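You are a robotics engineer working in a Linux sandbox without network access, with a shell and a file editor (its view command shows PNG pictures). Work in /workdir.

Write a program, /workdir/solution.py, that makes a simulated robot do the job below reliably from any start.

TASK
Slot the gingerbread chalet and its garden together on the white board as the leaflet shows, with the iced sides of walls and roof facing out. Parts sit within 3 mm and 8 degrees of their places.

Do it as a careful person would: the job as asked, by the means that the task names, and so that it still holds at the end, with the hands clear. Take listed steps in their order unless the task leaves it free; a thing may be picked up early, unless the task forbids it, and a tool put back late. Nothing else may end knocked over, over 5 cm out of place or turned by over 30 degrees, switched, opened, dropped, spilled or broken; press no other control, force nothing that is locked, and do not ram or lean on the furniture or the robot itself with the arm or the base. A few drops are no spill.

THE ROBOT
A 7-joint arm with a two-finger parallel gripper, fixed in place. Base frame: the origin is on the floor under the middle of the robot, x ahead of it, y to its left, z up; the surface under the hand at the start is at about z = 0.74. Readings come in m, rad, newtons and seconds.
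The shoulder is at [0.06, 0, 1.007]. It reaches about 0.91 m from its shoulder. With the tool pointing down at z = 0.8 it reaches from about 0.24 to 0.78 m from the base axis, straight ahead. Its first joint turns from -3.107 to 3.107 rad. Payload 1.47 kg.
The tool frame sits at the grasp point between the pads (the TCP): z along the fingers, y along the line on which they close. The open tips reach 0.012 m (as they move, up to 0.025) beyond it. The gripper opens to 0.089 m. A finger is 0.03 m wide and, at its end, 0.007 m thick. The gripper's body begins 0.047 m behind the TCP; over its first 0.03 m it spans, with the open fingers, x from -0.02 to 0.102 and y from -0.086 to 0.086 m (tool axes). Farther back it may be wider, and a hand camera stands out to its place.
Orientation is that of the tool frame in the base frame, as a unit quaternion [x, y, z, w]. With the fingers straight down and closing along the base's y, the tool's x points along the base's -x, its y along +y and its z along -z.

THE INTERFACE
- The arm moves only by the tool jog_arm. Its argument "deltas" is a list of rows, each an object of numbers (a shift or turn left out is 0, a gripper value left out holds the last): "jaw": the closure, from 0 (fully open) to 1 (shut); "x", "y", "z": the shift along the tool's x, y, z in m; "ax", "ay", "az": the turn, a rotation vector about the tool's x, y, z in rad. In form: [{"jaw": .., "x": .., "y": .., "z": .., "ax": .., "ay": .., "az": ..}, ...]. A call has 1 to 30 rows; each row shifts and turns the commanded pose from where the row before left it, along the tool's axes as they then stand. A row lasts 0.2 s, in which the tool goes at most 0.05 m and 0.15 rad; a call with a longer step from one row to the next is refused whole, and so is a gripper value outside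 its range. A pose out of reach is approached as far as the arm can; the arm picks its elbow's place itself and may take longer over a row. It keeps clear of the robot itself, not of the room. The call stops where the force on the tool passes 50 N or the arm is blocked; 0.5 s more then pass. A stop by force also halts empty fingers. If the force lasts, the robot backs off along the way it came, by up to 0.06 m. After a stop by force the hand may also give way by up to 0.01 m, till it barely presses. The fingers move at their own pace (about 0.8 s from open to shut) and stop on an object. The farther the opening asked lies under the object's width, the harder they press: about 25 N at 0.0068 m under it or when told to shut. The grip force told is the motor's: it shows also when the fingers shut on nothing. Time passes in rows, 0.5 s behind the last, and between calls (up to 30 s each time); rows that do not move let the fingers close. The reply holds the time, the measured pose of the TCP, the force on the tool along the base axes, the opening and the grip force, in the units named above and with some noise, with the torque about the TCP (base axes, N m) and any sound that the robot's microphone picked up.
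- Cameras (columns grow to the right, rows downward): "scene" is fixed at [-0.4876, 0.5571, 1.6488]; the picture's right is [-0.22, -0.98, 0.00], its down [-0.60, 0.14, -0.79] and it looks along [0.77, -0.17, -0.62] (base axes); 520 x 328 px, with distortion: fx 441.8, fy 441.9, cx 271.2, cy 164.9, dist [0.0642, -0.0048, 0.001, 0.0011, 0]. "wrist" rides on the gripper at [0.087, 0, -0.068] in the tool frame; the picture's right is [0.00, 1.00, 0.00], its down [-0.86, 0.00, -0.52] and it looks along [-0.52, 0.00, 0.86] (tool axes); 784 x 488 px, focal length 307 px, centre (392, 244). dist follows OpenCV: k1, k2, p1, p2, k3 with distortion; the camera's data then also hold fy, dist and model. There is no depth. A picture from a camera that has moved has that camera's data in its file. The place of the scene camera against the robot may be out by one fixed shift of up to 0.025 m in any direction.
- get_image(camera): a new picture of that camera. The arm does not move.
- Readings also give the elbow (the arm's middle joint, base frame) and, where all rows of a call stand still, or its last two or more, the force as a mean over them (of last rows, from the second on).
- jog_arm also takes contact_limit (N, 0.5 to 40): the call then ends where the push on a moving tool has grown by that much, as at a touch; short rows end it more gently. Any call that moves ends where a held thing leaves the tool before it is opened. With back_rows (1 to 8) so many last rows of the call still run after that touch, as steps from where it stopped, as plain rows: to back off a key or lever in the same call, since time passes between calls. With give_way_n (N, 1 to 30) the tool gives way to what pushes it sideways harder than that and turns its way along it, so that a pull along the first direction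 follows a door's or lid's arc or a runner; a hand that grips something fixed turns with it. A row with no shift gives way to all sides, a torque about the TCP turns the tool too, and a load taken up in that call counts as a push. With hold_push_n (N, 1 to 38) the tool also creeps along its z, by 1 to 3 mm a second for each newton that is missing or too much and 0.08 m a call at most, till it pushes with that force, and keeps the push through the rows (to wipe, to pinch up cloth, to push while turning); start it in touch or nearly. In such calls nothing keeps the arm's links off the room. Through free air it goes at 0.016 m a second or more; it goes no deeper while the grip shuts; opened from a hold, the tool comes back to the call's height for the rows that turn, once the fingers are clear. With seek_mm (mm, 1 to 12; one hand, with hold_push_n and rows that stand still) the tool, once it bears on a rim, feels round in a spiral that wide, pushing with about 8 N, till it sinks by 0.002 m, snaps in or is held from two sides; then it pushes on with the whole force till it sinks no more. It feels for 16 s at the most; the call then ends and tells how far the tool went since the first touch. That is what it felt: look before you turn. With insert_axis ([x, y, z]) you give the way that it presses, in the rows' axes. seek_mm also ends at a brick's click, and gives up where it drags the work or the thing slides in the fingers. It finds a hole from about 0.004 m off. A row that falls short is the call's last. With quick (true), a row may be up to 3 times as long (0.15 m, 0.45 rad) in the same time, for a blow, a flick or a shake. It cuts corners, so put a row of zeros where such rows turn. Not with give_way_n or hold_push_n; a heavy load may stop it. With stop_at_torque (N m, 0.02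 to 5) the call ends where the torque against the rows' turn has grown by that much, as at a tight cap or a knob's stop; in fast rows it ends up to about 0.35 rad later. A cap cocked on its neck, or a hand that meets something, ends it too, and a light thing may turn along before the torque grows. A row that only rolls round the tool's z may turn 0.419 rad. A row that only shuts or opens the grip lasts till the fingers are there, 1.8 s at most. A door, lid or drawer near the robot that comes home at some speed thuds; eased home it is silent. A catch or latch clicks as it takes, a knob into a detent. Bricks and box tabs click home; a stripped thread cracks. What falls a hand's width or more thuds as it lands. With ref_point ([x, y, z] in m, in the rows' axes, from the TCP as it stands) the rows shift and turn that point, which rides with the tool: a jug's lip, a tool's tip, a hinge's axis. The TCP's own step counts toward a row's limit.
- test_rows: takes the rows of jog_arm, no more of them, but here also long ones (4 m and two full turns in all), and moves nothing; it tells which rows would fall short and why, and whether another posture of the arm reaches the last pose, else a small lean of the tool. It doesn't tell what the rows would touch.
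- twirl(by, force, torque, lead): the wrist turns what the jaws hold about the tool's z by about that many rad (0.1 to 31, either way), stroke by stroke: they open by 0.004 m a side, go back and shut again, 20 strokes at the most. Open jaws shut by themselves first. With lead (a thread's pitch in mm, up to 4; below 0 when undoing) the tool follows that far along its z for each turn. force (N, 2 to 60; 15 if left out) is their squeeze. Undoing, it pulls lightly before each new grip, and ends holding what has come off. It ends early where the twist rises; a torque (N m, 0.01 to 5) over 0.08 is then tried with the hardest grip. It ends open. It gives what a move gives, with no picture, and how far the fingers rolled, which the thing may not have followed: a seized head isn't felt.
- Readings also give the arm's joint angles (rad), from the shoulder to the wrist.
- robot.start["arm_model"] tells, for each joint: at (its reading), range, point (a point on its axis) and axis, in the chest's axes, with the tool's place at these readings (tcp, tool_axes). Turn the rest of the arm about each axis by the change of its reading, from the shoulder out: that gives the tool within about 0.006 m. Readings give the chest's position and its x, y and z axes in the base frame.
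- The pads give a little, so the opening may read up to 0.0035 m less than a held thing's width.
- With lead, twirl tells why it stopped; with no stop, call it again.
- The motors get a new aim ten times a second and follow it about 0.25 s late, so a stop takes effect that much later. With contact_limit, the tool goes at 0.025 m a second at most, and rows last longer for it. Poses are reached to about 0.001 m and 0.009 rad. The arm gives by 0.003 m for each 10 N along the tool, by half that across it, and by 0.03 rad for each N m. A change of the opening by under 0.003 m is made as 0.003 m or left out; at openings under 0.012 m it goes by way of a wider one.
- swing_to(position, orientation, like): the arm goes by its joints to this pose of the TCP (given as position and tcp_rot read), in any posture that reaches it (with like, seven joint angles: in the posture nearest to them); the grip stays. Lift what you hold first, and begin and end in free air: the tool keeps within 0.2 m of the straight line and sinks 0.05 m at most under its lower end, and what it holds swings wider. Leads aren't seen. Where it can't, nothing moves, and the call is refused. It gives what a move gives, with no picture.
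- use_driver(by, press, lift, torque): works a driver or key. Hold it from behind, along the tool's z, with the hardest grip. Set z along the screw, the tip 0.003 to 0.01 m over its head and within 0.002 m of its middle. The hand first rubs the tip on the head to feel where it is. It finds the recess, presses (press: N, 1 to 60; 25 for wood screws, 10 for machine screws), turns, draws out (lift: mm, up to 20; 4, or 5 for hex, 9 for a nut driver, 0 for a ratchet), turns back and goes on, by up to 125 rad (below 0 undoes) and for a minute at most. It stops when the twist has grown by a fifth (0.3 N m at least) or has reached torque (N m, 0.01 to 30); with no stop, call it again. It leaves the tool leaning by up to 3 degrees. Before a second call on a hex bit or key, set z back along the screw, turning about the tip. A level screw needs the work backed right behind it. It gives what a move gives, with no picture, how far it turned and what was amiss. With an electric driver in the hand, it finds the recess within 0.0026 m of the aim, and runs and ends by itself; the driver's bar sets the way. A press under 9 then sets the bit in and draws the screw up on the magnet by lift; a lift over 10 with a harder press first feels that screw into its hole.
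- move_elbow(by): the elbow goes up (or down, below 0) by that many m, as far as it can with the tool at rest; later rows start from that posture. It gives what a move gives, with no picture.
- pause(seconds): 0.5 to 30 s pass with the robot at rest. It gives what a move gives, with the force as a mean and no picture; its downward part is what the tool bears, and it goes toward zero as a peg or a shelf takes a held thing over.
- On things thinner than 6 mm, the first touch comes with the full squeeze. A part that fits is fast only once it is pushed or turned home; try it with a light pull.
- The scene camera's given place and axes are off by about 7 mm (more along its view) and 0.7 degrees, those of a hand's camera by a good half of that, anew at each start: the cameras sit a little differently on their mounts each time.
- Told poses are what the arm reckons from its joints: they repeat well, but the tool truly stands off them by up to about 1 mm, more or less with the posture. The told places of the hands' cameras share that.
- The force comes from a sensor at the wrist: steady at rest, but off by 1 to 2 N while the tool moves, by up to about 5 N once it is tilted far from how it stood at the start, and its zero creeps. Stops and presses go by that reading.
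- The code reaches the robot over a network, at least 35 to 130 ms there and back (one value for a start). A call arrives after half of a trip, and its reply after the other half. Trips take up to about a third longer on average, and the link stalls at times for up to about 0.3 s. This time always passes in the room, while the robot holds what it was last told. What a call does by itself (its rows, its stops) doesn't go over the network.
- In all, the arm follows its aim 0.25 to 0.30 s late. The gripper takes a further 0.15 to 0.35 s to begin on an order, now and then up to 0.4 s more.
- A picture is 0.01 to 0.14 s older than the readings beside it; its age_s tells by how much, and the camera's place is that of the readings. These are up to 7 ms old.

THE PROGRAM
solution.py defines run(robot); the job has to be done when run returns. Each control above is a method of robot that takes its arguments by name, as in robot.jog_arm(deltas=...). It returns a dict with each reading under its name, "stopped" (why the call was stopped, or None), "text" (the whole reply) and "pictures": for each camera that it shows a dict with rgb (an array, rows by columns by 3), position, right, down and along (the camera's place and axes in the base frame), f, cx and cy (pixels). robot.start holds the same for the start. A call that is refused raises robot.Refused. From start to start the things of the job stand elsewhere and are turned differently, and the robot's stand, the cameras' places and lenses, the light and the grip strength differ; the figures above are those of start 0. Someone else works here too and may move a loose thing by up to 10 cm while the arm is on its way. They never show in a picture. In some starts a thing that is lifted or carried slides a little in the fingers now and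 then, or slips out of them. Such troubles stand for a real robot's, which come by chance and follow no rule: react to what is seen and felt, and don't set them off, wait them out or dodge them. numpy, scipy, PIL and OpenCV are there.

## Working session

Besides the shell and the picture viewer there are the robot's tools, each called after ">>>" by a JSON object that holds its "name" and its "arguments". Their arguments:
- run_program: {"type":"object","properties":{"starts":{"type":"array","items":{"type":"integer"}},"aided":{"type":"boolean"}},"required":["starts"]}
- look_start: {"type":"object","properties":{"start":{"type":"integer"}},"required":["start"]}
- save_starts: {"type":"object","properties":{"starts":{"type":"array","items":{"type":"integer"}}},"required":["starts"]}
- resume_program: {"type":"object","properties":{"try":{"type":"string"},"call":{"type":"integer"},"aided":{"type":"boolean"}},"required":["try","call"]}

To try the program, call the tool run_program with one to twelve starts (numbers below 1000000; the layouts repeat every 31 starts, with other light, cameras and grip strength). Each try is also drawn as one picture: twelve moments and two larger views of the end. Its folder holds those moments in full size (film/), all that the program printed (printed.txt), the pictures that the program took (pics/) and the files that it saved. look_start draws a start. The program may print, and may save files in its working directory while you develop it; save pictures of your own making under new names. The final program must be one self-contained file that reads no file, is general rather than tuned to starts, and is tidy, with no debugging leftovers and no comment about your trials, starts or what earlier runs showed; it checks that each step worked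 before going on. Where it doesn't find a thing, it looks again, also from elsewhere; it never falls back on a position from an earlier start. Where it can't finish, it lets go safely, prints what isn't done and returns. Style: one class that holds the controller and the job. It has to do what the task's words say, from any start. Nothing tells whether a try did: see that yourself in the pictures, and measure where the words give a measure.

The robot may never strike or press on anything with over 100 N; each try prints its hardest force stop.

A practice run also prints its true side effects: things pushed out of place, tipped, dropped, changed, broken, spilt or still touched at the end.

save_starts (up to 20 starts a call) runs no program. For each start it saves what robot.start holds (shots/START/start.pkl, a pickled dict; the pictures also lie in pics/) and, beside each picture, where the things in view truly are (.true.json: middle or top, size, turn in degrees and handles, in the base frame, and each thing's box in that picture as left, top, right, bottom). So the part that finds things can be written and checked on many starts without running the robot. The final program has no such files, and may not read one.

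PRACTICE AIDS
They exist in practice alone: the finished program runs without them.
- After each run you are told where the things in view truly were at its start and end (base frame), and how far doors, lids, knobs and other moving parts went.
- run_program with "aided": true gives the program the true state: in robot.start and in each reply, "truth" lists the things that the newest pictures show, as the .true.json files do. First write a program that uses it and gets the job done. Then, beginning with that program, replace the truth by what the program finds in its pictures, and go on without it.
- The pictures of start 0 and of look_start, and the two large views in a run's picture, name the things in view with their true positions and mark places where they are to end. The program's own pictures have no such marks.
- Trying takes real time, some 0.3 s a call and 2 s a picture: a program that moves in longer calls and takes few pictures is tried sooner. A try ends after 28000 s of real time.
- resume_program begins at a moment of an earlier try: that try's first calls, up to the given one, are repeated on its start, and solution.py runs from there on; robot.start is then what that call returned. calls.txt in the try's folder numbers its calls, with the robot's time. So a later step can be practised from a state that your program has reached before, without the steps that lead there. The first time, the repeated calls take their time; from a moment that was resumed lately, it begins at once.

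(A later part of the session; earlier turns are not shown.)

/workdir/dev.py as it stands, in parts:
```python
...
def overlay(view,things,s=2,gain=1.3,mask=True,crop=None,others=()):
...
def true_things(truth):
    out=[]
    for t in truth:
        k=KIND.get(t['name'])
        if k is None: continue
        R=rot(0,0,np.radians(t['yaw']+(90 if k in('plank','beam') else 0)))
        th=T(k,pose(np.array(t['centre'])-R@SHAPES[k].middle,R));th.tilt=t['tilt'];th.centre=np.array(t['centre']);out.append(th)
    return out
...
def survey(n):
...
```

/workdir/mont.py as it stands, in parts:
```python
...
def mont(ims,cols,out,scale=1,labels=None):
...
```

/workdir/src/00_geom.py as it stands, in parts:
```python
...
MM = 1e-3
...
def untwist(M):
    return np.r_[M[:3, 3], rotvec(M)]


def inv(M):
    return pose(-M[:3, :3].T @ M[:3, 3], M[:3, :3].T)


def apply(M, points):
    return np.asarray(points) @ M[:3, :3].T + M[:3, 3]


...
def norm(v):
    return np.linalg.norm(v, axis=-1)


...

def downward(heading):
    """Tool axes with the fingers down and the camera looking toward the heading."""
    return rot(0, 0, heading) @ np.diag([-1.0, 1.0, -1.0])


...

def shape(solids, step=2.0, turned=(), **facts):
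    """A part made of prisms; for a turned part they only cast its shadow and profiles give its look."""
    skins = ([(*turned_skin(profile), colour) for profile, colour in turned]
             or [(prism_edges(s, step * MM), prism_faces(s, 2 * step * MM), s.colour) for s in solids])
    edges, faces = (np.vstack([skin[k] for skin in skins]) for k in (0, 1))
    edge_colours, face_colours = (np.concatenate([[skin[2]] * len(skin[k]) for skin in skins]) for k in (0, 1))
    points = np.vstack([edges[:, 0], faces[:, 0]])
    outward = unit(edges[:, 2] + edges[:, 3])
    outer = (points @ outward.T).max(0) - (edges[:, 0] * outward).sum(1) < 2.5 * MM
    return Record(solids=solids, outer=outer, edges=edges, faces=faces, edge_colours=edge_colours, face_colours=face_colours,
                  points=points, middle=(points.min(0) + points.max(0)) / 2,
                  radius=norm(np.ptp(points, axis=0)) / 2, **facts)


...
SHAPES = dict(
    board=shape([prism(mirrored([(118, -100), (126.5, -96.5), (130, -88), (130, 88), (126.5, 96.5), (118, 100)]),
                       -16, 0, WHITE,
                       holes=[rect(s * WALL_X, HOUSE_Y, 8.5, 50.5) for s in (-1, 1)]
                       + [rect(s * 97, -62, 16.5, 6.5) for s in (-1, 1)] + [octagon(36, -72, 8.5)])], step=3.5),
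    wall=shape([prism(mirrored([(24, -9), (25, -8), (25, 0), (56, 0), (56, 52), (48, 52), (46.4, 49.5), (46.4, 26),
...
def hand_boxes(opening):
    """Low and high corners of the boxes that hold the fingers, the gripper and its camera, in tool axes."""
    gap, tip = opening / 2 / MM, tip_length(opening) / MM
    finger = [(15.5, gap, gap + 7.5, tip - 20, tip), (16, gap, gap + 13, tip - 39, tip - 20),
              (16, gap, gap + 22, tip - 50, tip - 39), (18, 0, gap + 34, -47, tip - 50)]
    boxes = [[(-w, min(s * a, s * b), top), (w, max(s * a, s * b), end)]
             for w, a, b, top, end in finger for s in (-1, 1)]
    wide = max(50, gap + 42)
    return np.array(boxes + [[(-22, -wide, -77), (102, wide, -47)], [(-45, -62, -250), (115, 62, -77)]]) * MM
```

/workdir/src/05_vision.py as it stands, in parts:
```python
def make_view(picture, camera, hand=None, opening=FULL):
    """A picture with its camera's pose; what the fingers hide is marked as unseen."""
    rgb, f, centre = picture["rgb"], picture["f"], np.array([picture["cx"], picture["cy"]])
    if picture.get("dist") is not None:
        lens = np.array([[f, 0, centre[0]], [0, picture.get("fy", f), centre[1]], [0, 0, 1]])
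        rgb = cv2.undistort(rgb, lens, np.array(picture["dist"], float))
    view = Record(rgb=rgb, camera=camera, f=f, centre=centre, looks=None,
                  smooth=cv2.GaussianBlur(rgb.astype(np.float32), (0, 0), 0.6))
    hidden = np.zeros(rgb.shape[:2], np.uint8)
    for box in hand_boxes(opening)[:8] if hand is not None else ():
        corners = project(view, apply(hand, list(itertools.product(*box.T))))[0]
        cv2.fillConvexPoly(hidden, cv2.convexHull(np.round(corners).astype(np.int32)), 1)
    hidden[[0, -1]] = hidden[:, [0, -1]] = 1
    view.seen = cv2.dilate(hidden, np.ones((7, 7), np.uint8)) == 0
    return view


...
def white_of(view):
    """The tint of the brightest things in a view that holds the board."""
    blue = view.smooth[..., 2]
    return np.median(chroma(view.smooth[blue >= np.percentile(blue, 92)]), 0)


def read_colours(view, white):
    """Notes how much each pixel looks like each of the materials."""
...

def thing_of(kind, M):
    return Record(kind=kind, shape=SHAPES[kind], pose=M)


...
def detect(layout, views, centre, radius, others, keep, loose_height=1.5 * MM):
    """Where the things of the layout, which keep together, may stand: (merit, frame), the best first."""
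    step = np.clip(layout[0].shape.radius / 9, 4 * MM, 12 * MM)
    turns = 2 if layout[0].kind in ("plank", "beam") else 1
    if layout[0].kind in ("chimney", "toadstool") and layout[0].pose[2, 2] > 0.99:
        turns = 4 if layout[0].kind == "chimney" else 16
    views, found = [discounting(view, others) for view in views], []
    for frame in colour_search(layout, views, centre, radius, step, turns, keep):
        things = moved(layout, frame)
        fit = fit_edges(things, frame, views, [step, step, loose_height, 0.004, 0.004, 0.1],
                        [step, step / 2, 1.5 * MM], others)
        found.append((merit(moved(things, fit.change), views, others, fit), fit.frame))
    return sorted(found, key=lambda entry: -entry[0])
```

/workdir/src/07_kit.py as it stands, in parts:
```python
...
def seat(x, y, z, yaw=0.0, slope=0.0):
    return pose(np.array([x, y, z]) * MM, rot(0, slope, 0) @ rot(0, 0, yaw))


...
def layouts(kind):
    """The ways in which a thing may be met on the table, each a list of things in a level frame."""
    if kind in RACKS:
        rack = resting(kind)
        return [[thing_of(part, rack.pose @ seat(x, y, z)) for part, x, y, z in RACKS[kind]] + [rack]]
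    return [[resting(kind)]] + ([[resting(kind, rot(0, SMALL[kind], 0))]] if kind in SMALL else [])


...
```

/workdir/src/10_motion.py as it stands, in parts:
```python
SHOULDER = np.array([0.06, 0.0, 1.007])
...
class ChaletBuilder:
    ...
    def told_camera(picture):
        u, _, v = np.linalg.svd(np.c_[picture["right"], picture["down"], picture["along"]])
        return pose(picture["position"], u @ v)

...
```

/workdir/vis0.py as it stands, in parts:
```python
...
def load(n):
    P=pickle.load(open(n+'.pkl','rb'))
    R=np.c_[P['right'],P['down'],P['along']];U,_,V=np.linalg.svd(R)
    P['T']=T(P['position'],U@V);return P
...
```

```bash
cd /workdir && cat src/07_kit.py src/10_motion.py && cat dev.py build.sh e9.py
```

```text
def handling(width, pinch, height, depths, slides, spins, entry, short=0.0, plain=1.0):
    """How a part is gripped and fitted, from millimetres.

    The fingers close to pinch under its width, reach one of the depths below the given height and may
    slide along it.  It looks the same in so many spins, meets its seat at entry above it and may be let
    go short above it.  Plain is the share of it that icing leaves bare."""
    return Record(width=width * MM, pinch=pinch * MM, point=UP * height * MM, depths=np.array(depths) * MM,
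                  slides=np.array(slides) * MM, spins=spins, entry=entry * MM, short=short * MM, plain=plain)


HANDLING = dict(wall=handling(8, 1.5, 52, (24, 18), (0,), 2, 9),
                gable=handling(8, 1.3, 92, (33, 27), (0,), 2, 52),
                plank=handling(30.7, 2.6, 8, (6.5, 5), (0, -8, 8, -16, 16), 2, 9, 6.5, plain=0.6),
                beam=handling(18, 2.2, 13, (6,), (0, -8, 8, -16, 16), 2, 9, 2),
                chimney=handling(21, 2.4, 27, (14, 9), (0, -8, 8), 4, 9),
                red_fir=handling(6, 1.7, 64, (35, 28), (0,), 2, 9),
                white_fir=handling(6, 1.7, 64, (13,), (0,), 2, 64, 16),
                toadstool=handling(26, 2.6, 21.5, (11,), (0, -8, 8), 24, 9))
SMALL = dict(chimney=np.radians(86), toadstool=np.radians(73))
ICED = ("wall", "gable")


def seat(x, y, z, yaw=0.0, slope=0.0):
    return pose(np.array([x, y, z]) * MM, rot(0, slope, 0) @ rot(0, 0, yaw))


STEPS = [("side walls", "wall", "board", [seat(s * WALL_X, HOUSE_Y, 0, s * PI / 2) for s in (-1, 1)]),
         ("gables", "gable", "wall", [seat(0, HOUSE_Y - GABLE_Y, 0), seat(0, HOUSE_Y + GABLE_Y, 0, PI)]),
         *[(f"{row} roof planks", "plank", "gable", [seat(s * x, HOUSE_Y, z, PI / 2, s * PITCH) for s in (-1, 1)])
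           for row, (x, z) in zip(("lower", "upper"), PEGS)],
         ("ridge beam", "beam", "gable", [seat(0, HOUSE_Y, RIDGE_Z, PI / 2)]),
         ("chimney", "chimney", "beam", [seat(0, HOUSE_Y, RIDGE_Z + 13)]),
         ("red-dotted fir halves", "red_fir", "board", [seat(s * 97, -62, 0) for s in (-1, 1)]),
         ("white-dotted fir halves", "white_fir", "red_fir", [seat(s * 97, -62, 0, PI / 2) for s in (-1, 1)]),
         ("toadstool", "toadstool", "board", [seat(36, -72, 0)])]


def middle(thing):
    return apply(thing.pose, thing.shape.middle)


def cloud(things):
    return np.vstack([apply(t.pose, t.shape.points) for t in things] + [np.zeros((0, 3))])


def lifted(M, height):
    """The pose moved along its own z."""
    return M @ pose(UP * height)


def layouts(kind):
    """The ways in which a thing may be met on the table, each a list of things in a level frame."""
    if kind in RACKS:
        rack = resting(kind)
        return [[thing_of(part, rack.pose @ seat(x, y, z)) for part, x, y, z in RACKS[kind]] + [rack]]
    return [[resting(kind)]] + ([[resting(kind, rot(0, SMALL[kind], 0))]] if kind in SMALL else [])


def icing_on(thing, side, views, others):
    """How far the palest spots of a wall's or gable's face outshine the rest, and on how many samples."""
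    x, z = np.meshgrid(np.arange(-30, 30.1, 1.5), np.arange(14, 46, 1.5))
    points = apply(thing.pose, np.c_[x.ravel(), np.full(x.size, side * 4.3), z.ravel()] * MM)
    best = (0, 0.0)
    for view in views:
        facing = side * unit(view.camera[:3, 3] - points) @ thing.pose[:3, 1] > 0.25
        shown = facing & in_sight(view, points, [thing] + others)
        if shown.sum() > best[0]:
            blue = pixels(view.smooth, project(view, points[shown])[0], 2) + 8
            best = (int(shown.sum()), np.percentile(blue, 93) / np.percentile(blue, 25))
    return best[::-1]


SHOULDER = np.array([0.06, 0.0, 1.007])
TABLE_GUESS = 0.74


def azimuth(p):
    return np.arctan2(p[1] - SHOULDER[1], p[0] - SHOULDER[0])


def polar(az, radius, z):
    return np.array([SHOULDER[0] + radius * np.cos(az), SHOULDER[1] + radius * np.sin(az), z])


def lean_and_heading(R):
    """Splits tool axes into a lean (rotation vector) and the heading of the upright tool."""
    axis = np.cross(-UP, R[:3, 2])
    lean = unit(axis) * np.arctan2(norm(axis), -R[2, 2])
    x = rot(-lean) @ R[:3, 0]
    return lean, np.arctan2(-x[1], -x[0])


def winding(M):
    """The heading counted from the outward direction; the last joint is centred at pi."""
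    return (lean_and_heading(M)[1] - azimuth(M[:3, 3])) % (2 * PI)


def stretch(M):
    """Distance from the shoulder to the wrist at this tool pose; the arm is straight at 0.65."""
    flange = M[:3, 3] - 0.247 * M[:3, 2] - SHOULDER
    along = flange @ M[:3, 2]
    return np.hypot(along, norm(flange - along * M[:3, 2]) - 0.076)


class Trouble(Exception):
    """A step did not work out."""


class ChaletBuilder:
    def __init__(self, robot):
        self.robot = robot
        self.note(robot.start)
        self.aim = self.tool.copy()
        self.asked = self.opening
        self.mount = inv(self.tool) @ self.told_camera(robot.start["pictures"]["wrist"])
        self.mount_error = np.eye(4)
        self.table = TABLE_GUESS
        self.white = np.ones(3)
        self.things = []
        self.held = None

    # ------------------------------------------------------------------ moving

    def note(self, reply):
        self.reply = reply
        self.tool = pose(reply["position"], Rotation.from_quat(reply["tcp_rot"]).as_matrix())
        self.opening, self.squeeze = reply["opening"], reply["finger_force"]
        self.force = np.array(reply.get("mean force", reply["ft_force"]))
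        self.joints = np.array(reply["joint angles"])

    def rows(self, path, step, turn):
        """Rows that lead from the commanded pose through the poses of the path, and where each ends."""
        rows, ends, at = [], [], self.aim
        for goal in path:
            shift, spin = goal[:3, 3] - at[:3, 3], rotvec(inv(at) @ goal)
            count = max(1, int(np.ceil(max(norm(shift) / step, norm(spin) / turn) - 1e-6)))
            for _ in range(count):
                rows.append(dict(zip(("x", "y", "z", "ax", "ay", "az"),
                                     map(float, np.r_[shift @ at[:3, :3], spin] / count))))
                at = pose(at[:3, 3] + shift / count, at[:3, :3] @ rot(spin / count))
                ends.append(at)
        return rows, ends

    def move(self, *path, step=0.04, turn=0.14, limit=None, settle=0, jaw=None):
        """Follows the path; False if a touch, a lost part or the arm's reach ended it early."""
        rows, ends = self.rows(path, step, turn)
        rows, ends = rows + [{}] * settle, ends + ends[-1:] * settle
        if jaw is not None:
            rows[0] = dict(rows[0], jaw=float(np.clip(1 - jaw / FULL, 0, 1)))
            self.asked = jaw
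        options = {} if limit is None else dict(contact_limit=float(limit))
        for first in range(0, len(rows), 30):
            self.note(self.robot.jog_arm(deltas=rows[first:first + 30], **options))
            self.aim = ends[first:first + 30][-1]
            if self.reply["stopped"] or "out of reach" in self.reply["text"]:
                self.log('EARLY', self.reply["stopped"], [l for l in self.reply["text"].split('\n') if 'reach' in l])  #DEV
                self.aim = self.tool.copy()
                return False
        return True

    def set_jaw(self, opening):
        self.asked = opening
        self.note(self.robot.jog_arm(deltas=[dict(jaw=float(np.clip(1 - opening / FULL, 0, 1)))]))

    def rest(self):
        self.note(self.robot.pause(seconds=0.5))

    def trim(self, goal, tolerance=0.35 * MM, rounds=6):
        """Corrects the command until the measured pose is on the goal, across the tool above all."""
        for _ in range(rounds):
            error = untwist(inv(self.tool) @ goal)
            if norm(error[:2]) < tolerance and abs(error[2]) < 3 * tolerance and norm(error[3:]) < 0.007:
                return
            error[:3] *= 0.75 if norm(error[:3]) < 2 * MM else 1.0
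            error[3:] *= np.abs(error[3:]) > 0.003
            if not self.move(self.aim @ twist(error), step=0.01):
                return

    def route(self, goal, height):
        """Up, round the robot at the given height and down; the last joint never passes its stop."""
        start = self.aim
        (lean0, _), (lean1, _) = lean_and_heading(start), lean_and_heading(goal)
        turn0, turn1 = winding(start), winding(goal)
        if abs(self.joints[6]) > PI / 2:
            turn0 = PI - self.joints[6] + wrap(turn0 - PI + self.joints[6])
        if min(turn1, 2 * PI - turn1) < 0.25:
            turn1 = wrap(turn1) + 2 * PI * (turn0 > PI)
        a, b = ([azimuth(M[:3, 3]), norm((M[:3, 3] - SHOULDER)[:2]), max(M[2, 3], height), turn, *lean]
                for M, turn, lean in ((start, turn0, lean0), (goal, turn1, lean1)))
        a, b = np.array(a), np.array(b)
        d = b - a
        count = int(np.ceil(max(np.hypot(d[0] * max(a[1], b[1]), norm(d[1:3])) / 0.039,
                                (abs(d[0] + d[3]) + norm(d[4:])) / 0.135, 1)))
        path = [pose(polar(*s[:3]), rot(s[4:]) @ downward(s[0] + s[3]))
                for s in a + np.linspace(0, 1, count + 1)[:, None] * d]
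        return path + [goal]

    def take_posture(self):
        """Brings the arm to its plain posture, elbow up, with the camera on the far side."""
        here = self.tool[:3, 3]
        self.move(shifted(self.aim, UP * max(0.0, self.table + 0.33 - here[2])))
        az = azimuth(here)
        goal = pose(polar(az, 0.42, self.table + 0.33), downward(az + PI))
        self.note(self.robot.swing_to(position=goal[:3, 3].tolist(),
                                      orientation=Rotation.from_matrix(goal[:3, :3]).as_quat().tolist(),
                                      like=[float(az), 0.0, 0.0, 1.8, 0.0, 1.4, 0.0]))
        self.aim = goal

    def viewpoint(self, point, distance, turn, tilt):
        """The tool pose from which the camera looks at the point; tilt 0 keeps the tool upright."""
        R = downward(azimuth(point) + turn) @ rot(0, tilt, 0)
        return pose(point - distance * R @ self.mount[:3, 2] - R @ self.mount[:3, 3], R)

    @staticmethod
    def told_camera(picture):
        u, _, v = np.linalg.svd(np.c_[picture["right"], picture["down"], picture["along"]])
        return pose(picture["position"], u @ v)

    def log(self, *a):  #DEV
        with open('log.txt', 'a') as f:  #DEV
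            print(self.reply['t'], *[np.round(x, 2) if isinstance(x, (np.ndarray, float)) else x for x in a], file=f)  #DEV
import pickle,sys,glob,time
for _f in sorted(glob.glob('/workdir/src/*.py')): exec(open(_f).read())
from mont import mont
np.set_printoptions(precision=2,suppress=True,linewidth=170)
def overlay(view,things,s=2,gain=1.3,mask=True,crop=None,others=()):
    im=view.rgb[...,::-1].astype(float)*gain
    if mask: im[~view.seen]+=[40,0,0]
    im=cv2.resize(np.clip(im,0,255).astype(np.uint8),None,fx=s,fy=s,interpolation=cv2.INTER_CUBIC)
    if things:
        p,d,o=visible_edges(view,things,others);u=project(view,p)[0]
        for a,oo in zip(u,o): cv2.circle(im,tuple(np.round(((a+.5)*s-.5)*16).astype(int)),12,(255,255,0) if oo else (255,0,255),-1,cv2.LINE_AA,4)
    if crop is not None:
        c=project(view,apply(things[0].pose,things[0].shape.middle))[0]*s
        im=cv2.getRectSubPix(im,crop,tuple(map(float,np.round(c))))
    return im
KIND={'gingerbread board':'board','gingerbread side wall':'wall','gingerbread gable':'gable','gingerbread roof plank':'plank','sugar ridge beam':'beam','red-dotted fir half':'red_fir','white-dotted fir half':'white_fir','gingerbread chimney':'chimney','marzipan toadstool':'toadstool'}
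def T(kind,M): return Record(kind=kind,shape=SHAPES[kind],pose=M)
def true_things(truth):
    out=[]
    for t in truth:
        k=KIND.get(t['name'])
        if k is None: continue
        R=rot(0,0,np.radians(t['yaw']+(90 if k in('plank','beam') else 0)))
        th=T(k,pose(np.array(t['centre'])-R@SHAPES[k].middle,R));th.tilt=t['tilt'];th.centre=np.array(t['centre']);out.append(th)
    return out
def old(n,x=None):
    P=pickle.load(open('/workdir/runs/'+n+'.pkl','rb'))
    return P
def survey(n):
    d=pickle.load(open(glob.glob(f'/workdir/runs/*_start{n}/survey.pkl')[-1],'rb'))
    th=true_things(d['truth']);B=th[0]
    told=[ChaletBuilder.told_camera(P) for P in d['pics']]
    V=[make_view(P,c,P['tool'],P['opening']) for P,c in zip(d['pics'],told)]
    S=[]
    for v in V:
        r=fit_edges([B],B.pose,[v],[.01]*3+[.02]*3,[.014,.007,.003,.001]);r=fit_edges(moved([B],r.change),r.frame,[v],[.02]*3+[.05]*3,[.001,.001]);r.seen=inv(v.camera)@r.frame
        if r.count>120 and r.support>.6:S.append((v.camera,r))
    X,M,res=hand_eye(S,B.pose)
    for v in V: v.camera=v.camera@X
    d['X']=X;d['res']=res;d['dB']=untwist(inv(B.pose)@M);B.pose=M
    return d,th,V
STARTS=[8,14,33,34,35,38,40,43,47,53]
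def old(n):
    P=pickle.load(open('/workdir/runs/'+n+'.pkl','rb'));x=np.load('/workdir/x1.npy');B=T('board',np.load('/workdir/B1.npy'))
    v=make_view(P,ChaletBuilder.told_camera(P)@twist(x[:6]))
    r=fit_edges([B],v.camera,[v],[.0007]*3+[.002]*3,[.002,.001])
    if r.count>40: v.camera=inv(r.change)@v.camera
    return v
def back(v,uv,z):
    d=v.camera[:3,:3]@np.r_[(np.array(uv)-v.centre)/v.f,1];return v.camera[:3,3]+d*(z-v.camera[2,3])/d[2]
def lying(v,foot,top,z0,z1=None):
    a,b=back(v,foot,z0),back(v,top,z1 or z0);z=unit(b-a);x=unit(np.cross(UP,z));return pose(a,np.c_[x,np.cross(z,x),z])
def refit(t,V,spread=[.003]*3+[.05]*3,widths=[.003,.002,.001,.001],others=()):
    r=fit_edges([t],t.pose,V,spread,widths,others);t.pose=r.frame;return r
def with_racks(th):
    w=[t for t in th if t.kind=='wall'][0];f=[t for t in th if t.kind=='red_fir'][0]
    return th+[T('wall_rack',w.pose@pose([0,.0675,0])),T('fir_rack',f.pose@pose([.145,0,0]))]
#!/bin/bash
# ./build.sh = with DEV lines ; ./build.sh final = stripped
cd /workdir
if [ "$1" = final ]; then cat src/*.py | grep -v '#DEV$' > solution.py; else cat src/*.py > solution.py; fi
python3 -c "import ast;ast.parse(open('solution.py').read())" && wc -l solution.py

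def run(robot):
    import pickle
    b=ChaletBuilder(robot)
    B=np.array(robot.start['truth'][0]['centre'])+[0,0,.008]
    out=dict(truth=robot.start['truth'],mount=b.mount,pics=[],start=robot.start['pictures'])
    def pic():
        r=robot.get_image(camera='wrist');P=r['pictures']['wrist'];out['pics'].append(dict(P,tool=b.tool,opening=b.opening,truth=r.get('truth')));b.log(b.joints,b.tool[:3,3])
    b.take_posture();b.set_jaw(0.012)
    az=azimuth(B)
    V=[b.viewpoint(B,.30,PI,0.2),b.viewpoint(B,.24,1.5*PI,0.0),
       b.viewpoint(polar(az-.4,.52,.74),.38,1.5*PI,0.45),b.viewpoint(polar(az-.75,.50,.74),.38,PI,0.55),
       b.viewpoint(B,.24,.5*PI,0.45),b.viewpoint(polar(az+.35,.52,.74),.38,.5*PI,0.45),b.viewpoint(polar(az+.65,.48,.74),.38,PI,0.55),
       b.viewpoint(polar(az-.1,.60,.74),.38,PI,0.7)]
    for M in V:
        b.move(*b.route(M,0.9),settle=2);pic()
    pickle.dump(out,open('survey.pkl','wb'))
```

```bash
cd /workdir && cat t4.py t5.py e10.py && cat shots/0/pics/*scene*.true.json | head -c 3000; ls runs | tail -20; ls start0/pics
```

```text
exec(open('/workdir/dev.py').read())
import json
for k in range(31):
    s=pickle.load(open(f'/workdir/shots/{k}/start.pkl','rb'))
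    t=json.load(open(glob.glob(f'/workdir/shots/{k}/pics/*scene.true.json')[0]));t=t if isinstance(t,list) else list(t.values())[-1]
    B=true_things([x for x in t if 'board' in x['name']])[0]
    P=s['pictures']['scene'];v=make_view(P,ChaletBuilder.told_camera(P));read_colours(v,white_of(v))
    t0=time.time();th=[T('board',pose([0,0,.016]))]
    out=[]
    for F in colour_search(th,[v],np.array([.06,0,.74]),.75,.014,2,4):
        r=fit_edges(moved(th,F),F,[v],[.02,.02,.01,.01,.01,.1],[.015,.006,.003]);m=moved(th,r.frame)
        out.append((merit(m,[v],[],r),norm((m[0].pose-B.pose)[:2,3])*1000))
    out.sort(reverse=True);print(k,np.round(out[:3],2).tolist(),round(time.time()-t0,1))
exec(open('/workdir/dev.py').read())
LY=dict(chimney=np.radians(86),toadstool=np.radians(73))
for n in STARTS:
    d,th,V=survey(n);th=with_racks(th);w=white_of(V[0]);[read_colours(v,w) for v in V]
    known=[th[0]];c=np.r_[th[0].pose[:2,3],th[0].pose[2,3]-.016];line=f'{n} '
    def rep(name,found,lay,k=3):
        s=name+':'
        L=[]
        for m,F in found:
            t=moved(lay,F)[0];p=apply(t.pose,t.shape.middle)
            if len(L)>=k or (len(lay)==1 and any(norm(p-q)<.035 for q in L)): continue
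            L.append(p);rep.out=rep.out+[F] if len(L)>1 else [F]
            e=min(norm(apply(t.pose,t.shape.middle)-x.centre) for x in th[:16] if x.kind==lay[0].kind)
            s+=f' {m:.2f}/{e*1000:.0f}'
        return s+f' [{time.time()-t0:.1f}s] '
    for rack in RACKS:
        t0=time.time();lay=[thing_of(k,pose(np.array([x,y,z+22])*MM)) for k,x,y,z in RACKS[rack]]+[thing_of(rack,pose([0,0,.022]))]
        f=detect(lay,V,c,.6,known,4);line+=rep(rack,f,lay,2);known+=moved(lay,f[0][1])
    for kind,k in (('plank',4),('beam',1)):
        t0=time.time();lay=[resting(kind)];f=detect(lay,V,c,.65,known,12);line+=rep(kind,f,lay,k+2)
        for F in rep.out[:k]: known+=moved(lay,F)
    line+='\n    '
    for kind in LY:
        for a in (0,LY[kind]):
            t0=time.time();lay=[resting(kind,rot(0,a,0))];f=detect(lay,V,c+[0,0,.003],.65,known,16 if a else 8,6*MM);line+=rep(kind[:4]+('L' if a else 'S'),f,lay,3)
    print(line,[t.tilt for t in th[14:16]])

def run(robot):
    import pickle
    b=ChaletBuilder(robot)
    tr=robot.start['truth']
    b.take_posture()
    for idx,W,depth,turn in ((1,8,25,0),(4,8,34,0),(10,6,28,0),(11,6,28,0),(6,30.7,6.5,90),(9,18,10,90)):
        t=tr[idx];c=np.array(t['centre']);top=t['foot_top_z'][1]
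        h=np.radians(t['yaw']+turn)
        if abs(wrap(h-azimuth(c)))<PI/2: h+=PI
        M=pose([c[0],c[1],top-depth*MM+.0254],downward(h))
        b.set_jaw((W+12)*MM)
        b.move(*b.route(shifted(M,UP*.06),0.93),settle=2);b.trim(shifted(M,UP*.06));b.move(M,step=.01,settle=1);b.trim(M)
        for d in (0.0,0.5,1.0,1.5,2.0,2.5,3.2):
            b.set_jaw((W-d)*MM);a=(b.opening*1000,b.squeeze);b.rest();b.log(t['name'],W-d,np.array(a),b.opening*1000,b.squeeze,b.force)
            if b.squeeze>6.5 or d>3: break
            b.set_jaw((W+4)*MM)
        b.move(shifted(b.aim,UP*.05),step=.01);b.rest();b.log('up',b.opening*1000,b.squeeze,b.force)
        r=robot.get_image(camera='wrist');pickle.dump(dict(r['pictures']['wrist'],tool=b.tool,opening=b.opening,truth=r['truth']),open(f'held{idx}.pkl','wb'))
        b.move(M,step=.003,limit=3);b.set_jaw((W+12)*MM);b.move(shifted(b.aim,UP*.06),step=.01)
        r=robot.get_image(camera='wrist')
{"time_s": 0.0, "things": [{"name": "gingerbread board", "centre": [0.462, 0.318, 0.748], "size": [0.26, 0.2, 0.016], "yaw": -46.0, "tilt": 0, "foot_top_z": [0.74, 0.756], "box": [235, 162, 334, 237]}, {"name": "gingerbread side wall", "centre": [0.201, 0.411, 0.783], "size": [0.112, 0.008, 0.061], "yaw": -29.0, "tilt": 0, "foot_top_z": [0.753, 0.814], "box": [265, 236, 281, 284]}, {"name": "gingerbread gable", "centre": [0.245, 0.49, 0.798], "size": [0.125, 0.008, 0.092], "yaw": -29.0, "tilt": 0, "foot_top_z": [0.752, 0.844], "box": [228, 226, 248, 278]}, {"name": "gingerbread side wall", "centre": [0.223, 0.45, 0.783], "size": [0.112, 0.008, 0.061], "yaw": -29.0, "tilt": 0, "foot_top_z": [0.753, 0.814], "box": [247, 232, 264, 280]}, {"name": "gingerbread gable", "centre": [0.267, 0.529, 0.798], "size": [0.125, 0.008, 0.092], "yaw": -29.0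, "tilt": 0, "foot_top_z": [0.752, 0.844], "box": [209, 222, 233, 274]}, {"name": "gingerbread roof plank", "centre": [0.573, -0.007, 0.744], "size": [0.031, 0.13, 0.008], "yaw": 64.0, "tilt": 0, "foot_top_z": [0.74, 0.748], "box": [366, 148, 378, 174]}, {"name": "gingerbread roof plank", "centre": [0.553, 0.107, 0.744], "size": [0.031, 0.13, 0.008], "yaw": 43.0, "tilt": 0, "foot_top_z": [0.74, 0.748], "box": [327, 157, 355, 182]}, {"name": "gingerbread roof plank", "centre": [0.607, 0.149, 0.744], "size": [0.031, 0.13, 0.008], "yaw": 47.0, "tilt": 0, "foot_top_z": [0.74, 0.748], "box": [311, 148, 336, 174]}, {"name": "gingerbread roof plank", "centre": [0.707, 0.284, 0.744], "size": [0.031, 0.13, 0.008], "yaw": 51.0, "tilt": 0, "foot_top_z": [0.74, 0.748], "box": [265, 137, 289, 161]}, {"name": "sugar ridge beam", "centre": [0.782, 0.15, 0.746], "size": [0.018, 0.13, 0.013], "yaw": 31.0, "tilt": 0, "foot_top_z": [0.74, 0.753], "box": [295, 122, 323, 140]}, {"name": "red-dotted fir half", "centre": [0.354, 0.64, 0.789], "size": [0.05, 0.006, 0.073], "yaw": -46.0, "tilt": 0, "foot_top_z": [0.753, 0.826], "box": [169, 218, 184, 242]}, {"name": "white-dotted fir half", "centre": [0.402, 0.59, 0.784], "size": [0.05, 0.006, 0.064], "yaw": -46.0, "tilt": 0, "foot_top_z": [0.752, 0.816], "box": [188, 204, 201, 227]}, {"name": "red-dotted fir half", "centre": [0.451, 0.54, 0.789], "size": [0.05, 0.006, 0.073], "yaw": -46.0, "tilt": 0, "foot_top_z": [0.753, 0.826], "box": [204, 187, 217, 212]}, {"name": "white-dotted fir half", "centre": [0.5, 0.489, 0.784], "size": [0.05, 0.006, 0.064], "yaw": -46.0, "tilt": 0, "foot_top_z": [0.752, 0.816], "box": [220, 176, 231, 198]}, {"name": "gingerbread chimney", "centre": [0.428, 0.481, 0.759], "size": [0.021, 0.021, 0.038], "yaw": 127.0,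 "tilt": 0, "foot_top_z": [0.74, 0.778], "box": [227, 201, 237, 215]}, {"name": "marzipan toadstool", "centre": [0.643, 0.233, 0.759], "size": [0.026, 0.026, 0.039], "yaw": -168.0, "tilt": 0, "foot_top_z": [0.74, 0.779], "box": [293, 148, 301, 159]}]}005_start1
006_start1
007_start1
008_start1
009_start1
010_start1
010_start21
010_start29
011_start1
012_start14
012_start8
013_start33
013_start34
013_start35
013_start38
013_start40
013_start43
013_start47
013_start53
014_start1
000_scene.json
000_scene.png
000_wrist.json
000_wrist.png
```

View /workdir/start0/pics/000_scene.png

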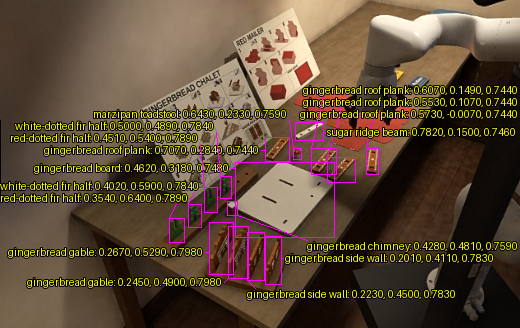

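```bash
cd /workdir && cat mont.py && ls runs/013_start34/pics runs/013_start34 && python3 -c "
exec(open('dev.py').read())
d,th,V=survey(34)
mont([overlay(v,[],1) for v in V],3,'v/a.png',0.66)
print(d['res'],untwist(d['X'])*1000,d['dB']*1000)
print(d['truth'][0],d['pics'][0].keys())
"
```

```text
import sys,cv2,numpy as np
def mont(ims,cols,out,scale=1,labels=None):
    ims=[cv2.imread(i) if isinstance(i,str) else i for i in ims]
    ims=[cv2.resize(i,None,fx=scale,fy=scale,interpolation=cv2.INTER_AREA if scale<1 else cv2.INTER_CUBIC) for i in ims]
    h=max(i.shape[0] for i in ims);w=max(i.shape[1] for i in ims)
    rows=(len(ims)+cols-1)//cols
    M=np.zeros((rows*h,cols*w,3),np.uint8)
    for k,i in enumerate(ims):
        if i.ndim==2:i=cv2.cvtColor(i,cv2.COLOR_GRAY2BGR)
        i=i.copy()
        if labels: cv2.putText(i,str(labels[k]),(3,14),0,0.5,(0,255,255),1)
        M[k//cols*h:k//cols*h+i.shape[0],k%cols*w:k%cols*w+i.shape[1]]=i
    cv2.imwrite(out,M)
runs/013_start34:
calls.txt
film
film.png
log.txt
pics
printed.txt
solution.py
survey.pkl

runs/013_start34/pics:
000_scene.json
000_scene.png
000_wrist.json
000_wrist.png
006_wrist.json
006_wrist.png
009_wrist.json
009_wrist.png
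011_wrist.json
011_wrist.png
014_wrist.json
014_wrist.png
016_wrist.json
016_wrist.png
019_wrist.json
019_wrist.png
022_wrist.json
022_wrist.png
024_wrist.json
024_wrist.png
[0.52 0.54 0.44 0.62 0.49 0.18 1.06 0.4 ] [-1.42  0.14  5.46 -6.55 -2.88 10.56] [ 0.64 -0.12  0.74 -0.35 -0.2  -7.12]
{'name': 'gingerbread board', 'centre': [0.35, 0.401, 0.748], 'size': [0.26, 0.2, 0.016], 'yaw': -44.0, 'tilt': 0, 'foot_top_z': [0.74, 0.756]} dict_keys(['position', 'right', 'down', 'along', 'f', 'cx', 'cy', 'age_s', 'rgb', 'tool', 'opening', 'truth'])
```

View /workdir/v/a.png

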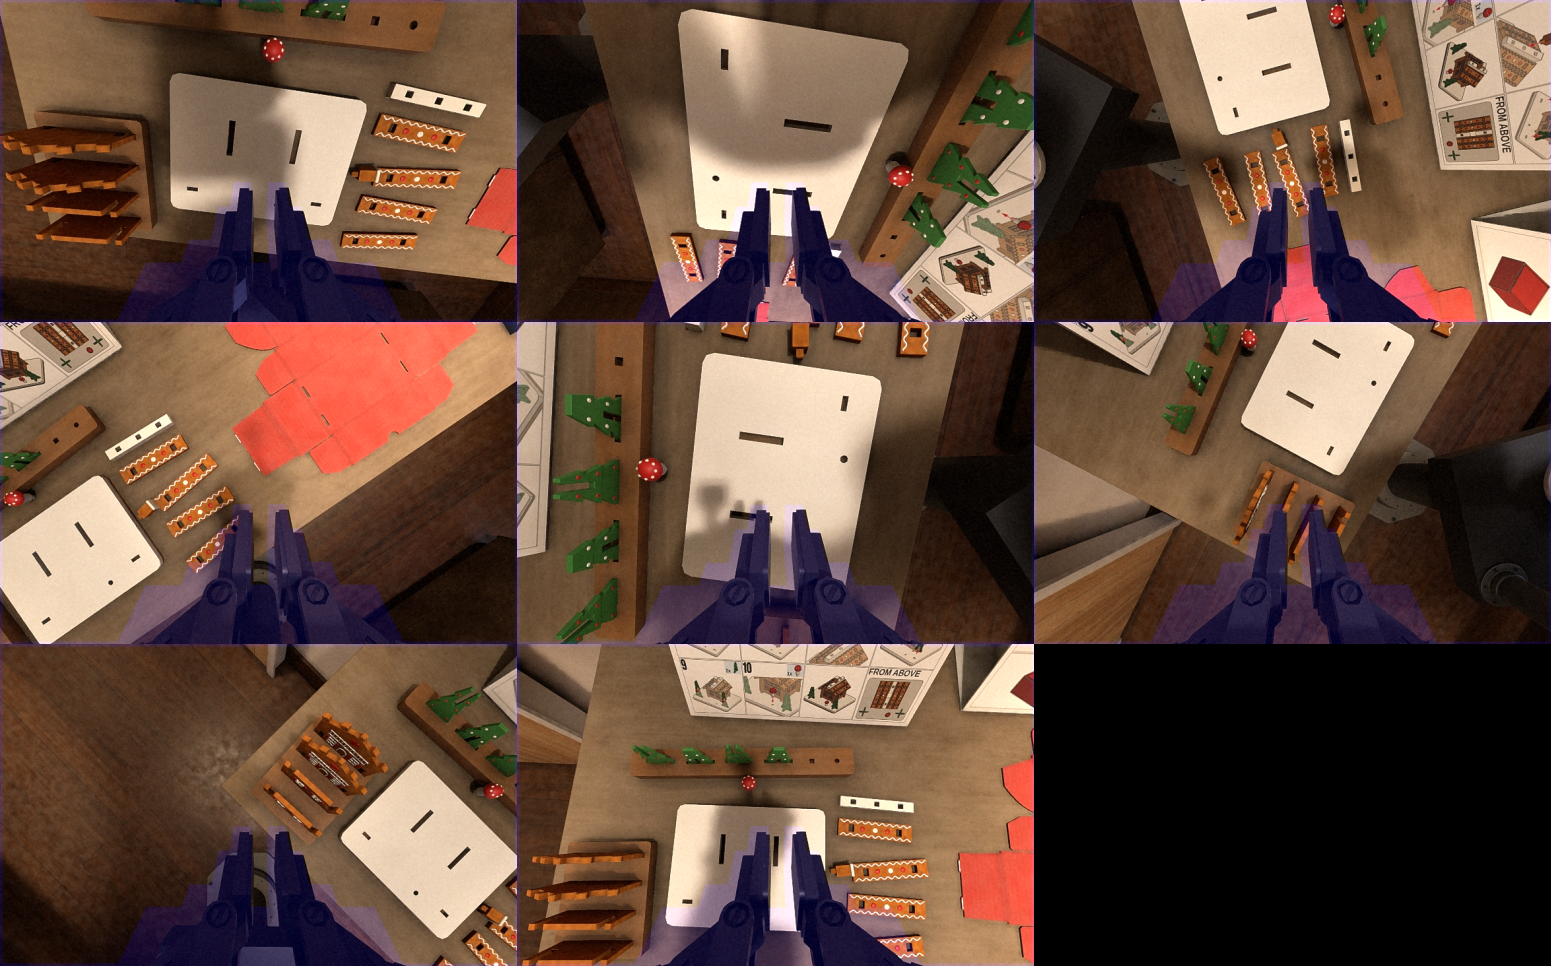

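```bash
cd /workdir && python3 - <<'EOF'
import re
s=open('src/00_geom.py').read()
s=s.replace('''def downward(heading):''','''def level(v):
    return v * [1.0, 1.0, 0.0]


def without(things, left_out):
    return [t for t in things if not any(t is other for other in left_out)]


def downward(heading):''')
s=s.replace('''    return Record(solids=solids, outer=outer, edges=edges, faces=faces, edge_colours=edge_colours, face_colours=face_colours,
                  points=points, middle=(points.min(0) + points.max(0)) / 2,
                  radius=norm(np.ptp(points, axis=0)) / 2, **facts)''','''    return Record(solids=solids, outer=outer, edges=edges, faces=faces, edge_colours=edge_colours,
                  face_colours=face_colours, points=points, middle=(points.min(0) + points.max(0)) / 2,
                  radius=norm(np.ptp(points, axis=0)) / 2)''')
s=s.replace("def shape(solids, step=2.0, turned=(), **facts):","def shape(solids, step=2.0, turned=()):")
s=s.replace("(18, 0, gap + 34, -47, tip - 50)]","(18, gap, gap + 34, -47, tip - 50)]")
s+='''

def hand_corners(M, opening):
    return apply(M, [corner for box in hand_boxes(opening) for corner in itertools.product(*box.T)])


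def clearance(M, opening, points):
    """The least distance from the hand to the points; all but the fingertips count as a little bigger."""
    q = apply(inv(M), points)
    q = q[(np.abs(q[:, 1]) < 0.11) & (np.abs(q[:, 0] - 0.035) < 0.11) & (q[:, 2] < 0.05)]
    boxes = hand_boxes(opening)[:, :, None]
    gaps = norm(np.maximum(np.maximum(boxes[:, 0] - q, q - boxes[:, 1]), 0)).min(1, initial=0.03)
    return (gaps - np.array([0, 0, 0, 0, 1, 1, 2, 2, 5, 5]) * MM).min()
'''
open('src/00_geom.py','w').write(s)
s=open('src/05_vision.py').read()
s=s.replace('''def thing_of(kind, M):
    return Record(kind=kind, shape=SHAPES[kind], pose=M)''','''def thing_of(kind, M):
    """A thing at a pose; base is the rack or board that it is slotted into, at its seat."""
    return Record(kind=kind, shape=SHAPES[kind], pose=M, base=None, seat=None)''')
s=s.replace("np.ones((7, 7), np.uint8)) == 0","np.ones((5, 5), np.uint8)) == 0")
s=s.replace('''in ("plank", "beam") else 1''','''in ("plank", "beam", "board") and len(layout) == 1 else 1''')
open('src/05_vision.py','w').write(s)
EOF
cat > t7.py <<'EOF'
exec(open('/workdir/dev.py').read())
import json
for k in range(31):
    s=pickle.load(open(f'/workdir/shots/{k}/start.pkl','rb'))
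    t=json.load(open(glob.glob(f'/workdir/shots/{k}/pics/*scene.true.json')[0]))['things']
    th=true_things(t);B=th[0]
    P=s['pictures']['scene'];v=make_view(P,ChaletBuilder.told_camera(P));read_colours(v,white_of(v))
    t0=time.time();lay=layouts('board')[0]
    f=detect(lay,[v],np.array([.06,0,.74]),.75,[],4,.01)
    r=lambda k:[round(norm((x.centre-SHOULDER)[:2]),2) for x in th if x.kind==k]
    print(k,[(round(m,2),round(norm((F-B.pose)[:2,3])*1000)) for m,F in f[:2]],round(time.time()-t0,1),len(th),*[sorted(r(k))[-2:] for k in('plank','beam','chimney','toadstool')])
EOF
python3 t7.py | sed 's/np.float64//g'; sed -n 1,8p runs/014_start1/calls.txt; head -5 runs/014_start1/log.txt
```

```text
0 [((0.52), 14), ((0.18), 26)] 0.2 16 [(0.57), (0.71)] [(0.74)] [(0.61)] [(0.63)]
1 [((0.58), 8), ((0.15), 875)] 0.4 16 [(0.47), (0.5)] [(0.59)] [(0.5)] [(0.29)]
2 [((0.47), 7), ((0.1), 42)] 0.1 16 [(0.62), (0.72)] [(0.81)] [(0.52)] [(0.39)]
3 [((0.43), 13), ((0.09), 24)] 0.1 16 [(0.52), (0.58)] [(0.62)] [(0.49)] [(0.63)]
4 [((0.58), 11), ((0.13), 754)] 0.3 16 [(0.47), (0.52)] [(0.68)] [(0.57)] [(0.45)]
5 [((0.49), 25), ((0.13), 17)] 0.2 16 [(0.47), (0.53)] [(0.66)] [(0.57)] [(0.71)]
6 [((0.57), 5), ((0.19), 702)] 0.3 16 [(0.43), (0.64)] [(0.48)] [(0.74)] [(0.65)]
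7 [((0.65), 5), ((0.12), 39)] 0.1 16 [(0.61), (0.72)] [(0.76)] [(0.41)] [(0.48)]
8 [((0.58), 12), ((0.12), 32)] 0.3 16 [(0.54), (0.61)] [(0.74)] [(0.5)] [(0.81)]
9 [((0.53), 19), ((0.09), 62)] 0.2 16 [(0.54), (0.6)] [(0.69)] [(0.61)] [(0.63)]
10 [((0.49), 11), ((0.16), 39)] 0.3 16 [(0.51), (0.58)] [(0.63)] [(0.69)] [(0.33)]
11 [((0.41), 1), ((0.11), 32)] 0.1 16 [(0.56), (0.66)] [(0.69)] [(0.52)] [(0.33)]
12 [((0.65), 20), ((0.11), 40)] 0.2 16 [(0.51), (0.57)] [(0.68)] [(0.71)] [(0.56)]
13 [((0.58), 16), ((0.17), 44)] 0.3 16 [(0.46), (0.53)] [(0.61)] [(0.3)] [(0.59)]
14 [((0.54), 14), ((0.16), 55)] 0.3 16 [(0.46), (0.58)] [(0.62)] [(0.2)] [(0.24)]
15 [((0.43), 11), ((0.07), 82)] 0.1 16 [(0.48), (0.55)] [(0.65)] [(0.65)] [(0.39)]
16 [((0.45), 6), ((0.18), 43)] 0.2 16 [(0.61), (0.75)] [(0.69)] [(0.75)] [(0.56)]
17 [((0.55), 16), ((0.15), 53)] 0.1 16 [(0.51), (0.56)] [(0.7)] [(0.66)] [(0.52)]
18 [((0.59), 21), ((0.18), 57)] 0.3 16 [(0.49), (0.69)] [(0.57)] [(0.66)] [(0.28)]
19 [((0.5), 15), ((0.16), 42)] 0.3 16 [(0.45), (0.58)] [(0.69)] [(0.68)] [(0.34)]
20 [((0.45), 6), ((0.17), 52)] 0.1 16 [(0.47), (0.63)] [(0.59)] [(0.28)] [(0.64)]
21 [((0.48), 5), ((0.16), 16)] 0.4 16 [(0.5), (0.57)] [(0.75)] [(0.62)] [(0.6)]
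22 [((0.5), 6), ((0.15), 67)] 0.3 16 [(0.44), (0.51)] [(0.62)] [(0.39)] [(0.61)]
23 [((0.57), 12), ((0.12), 29)] 0.1 16 [(0.59), (0.67)] [(0.77)] [(0.79)] [(0.69)]
24 [((0.55), 3), ((0.08), 33)] 0.2 16 [(0.59), (0.72)] [(0.64)] [(0.68)] [(0.74)]
25 [((0.68), 18), ((0.08), 553)] 0.3 16 [(0.51), (0.57)] [(0.68)] [(0.78)] [(0.56)]
26 [((0.42), 10), ((0.12), 56)] 0.1 16 [(0.57), (0.71)] [(0.61)] [(0.55)] [(0.58)]
27 [((0.58), 17), ((0.17), 21)] 0.4 16 [(0.47), (0.56)] [(0.63)] [(0.42)] [(0.64)]
28 [((0.5), 12), ((0.08), 29)] 0.3 16 [(0.38), (0.51)] [(0.67)] [(0.41)] [(0.48)]
29 [((0.55), 8), ((0.15), 8)] 0.3 16 [(0.39), (0.61)] [(0.5)] [(0.6)] [(0.62)]
30 [((0.58), 6), ((0.19), 38)] 0.2 16 [(0.63), (0.78)] [(0.74)] [(0.66)] [(0.66)]
1 1.2 s jog_arm
2 5.5 s swing_to
3 7.3 s jog_arm
4 11.5 s jog_arm
5 12.4 s jog_arm
6 13.2 s jog_arm
7 14.0 s jog_arm
8 14.8 s jog_arm
21.1 gingerbread side wall 8.0 [8.8 0. ] 8.8 0.1 [-0.09  0.16  0.18]
24.7 gingerbread side wall 7.5 [8.  0.9] 8.0 1.1 [-0.1   0.17  0.14]
28.1 gingerbread side wall 7.0 [8.  0.5] 8.0 0.7 [-0.1   0.17  0.15]
31.7 gingerbread side wall 6.5 [7.6 4.1] 7.6 3.8 [-0.11  0.17  0.13]
34.8 gingerbread side wall 6.0 [7.6 6.5] 7.6 6.0 [-0.03  0.14  0.17]
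```

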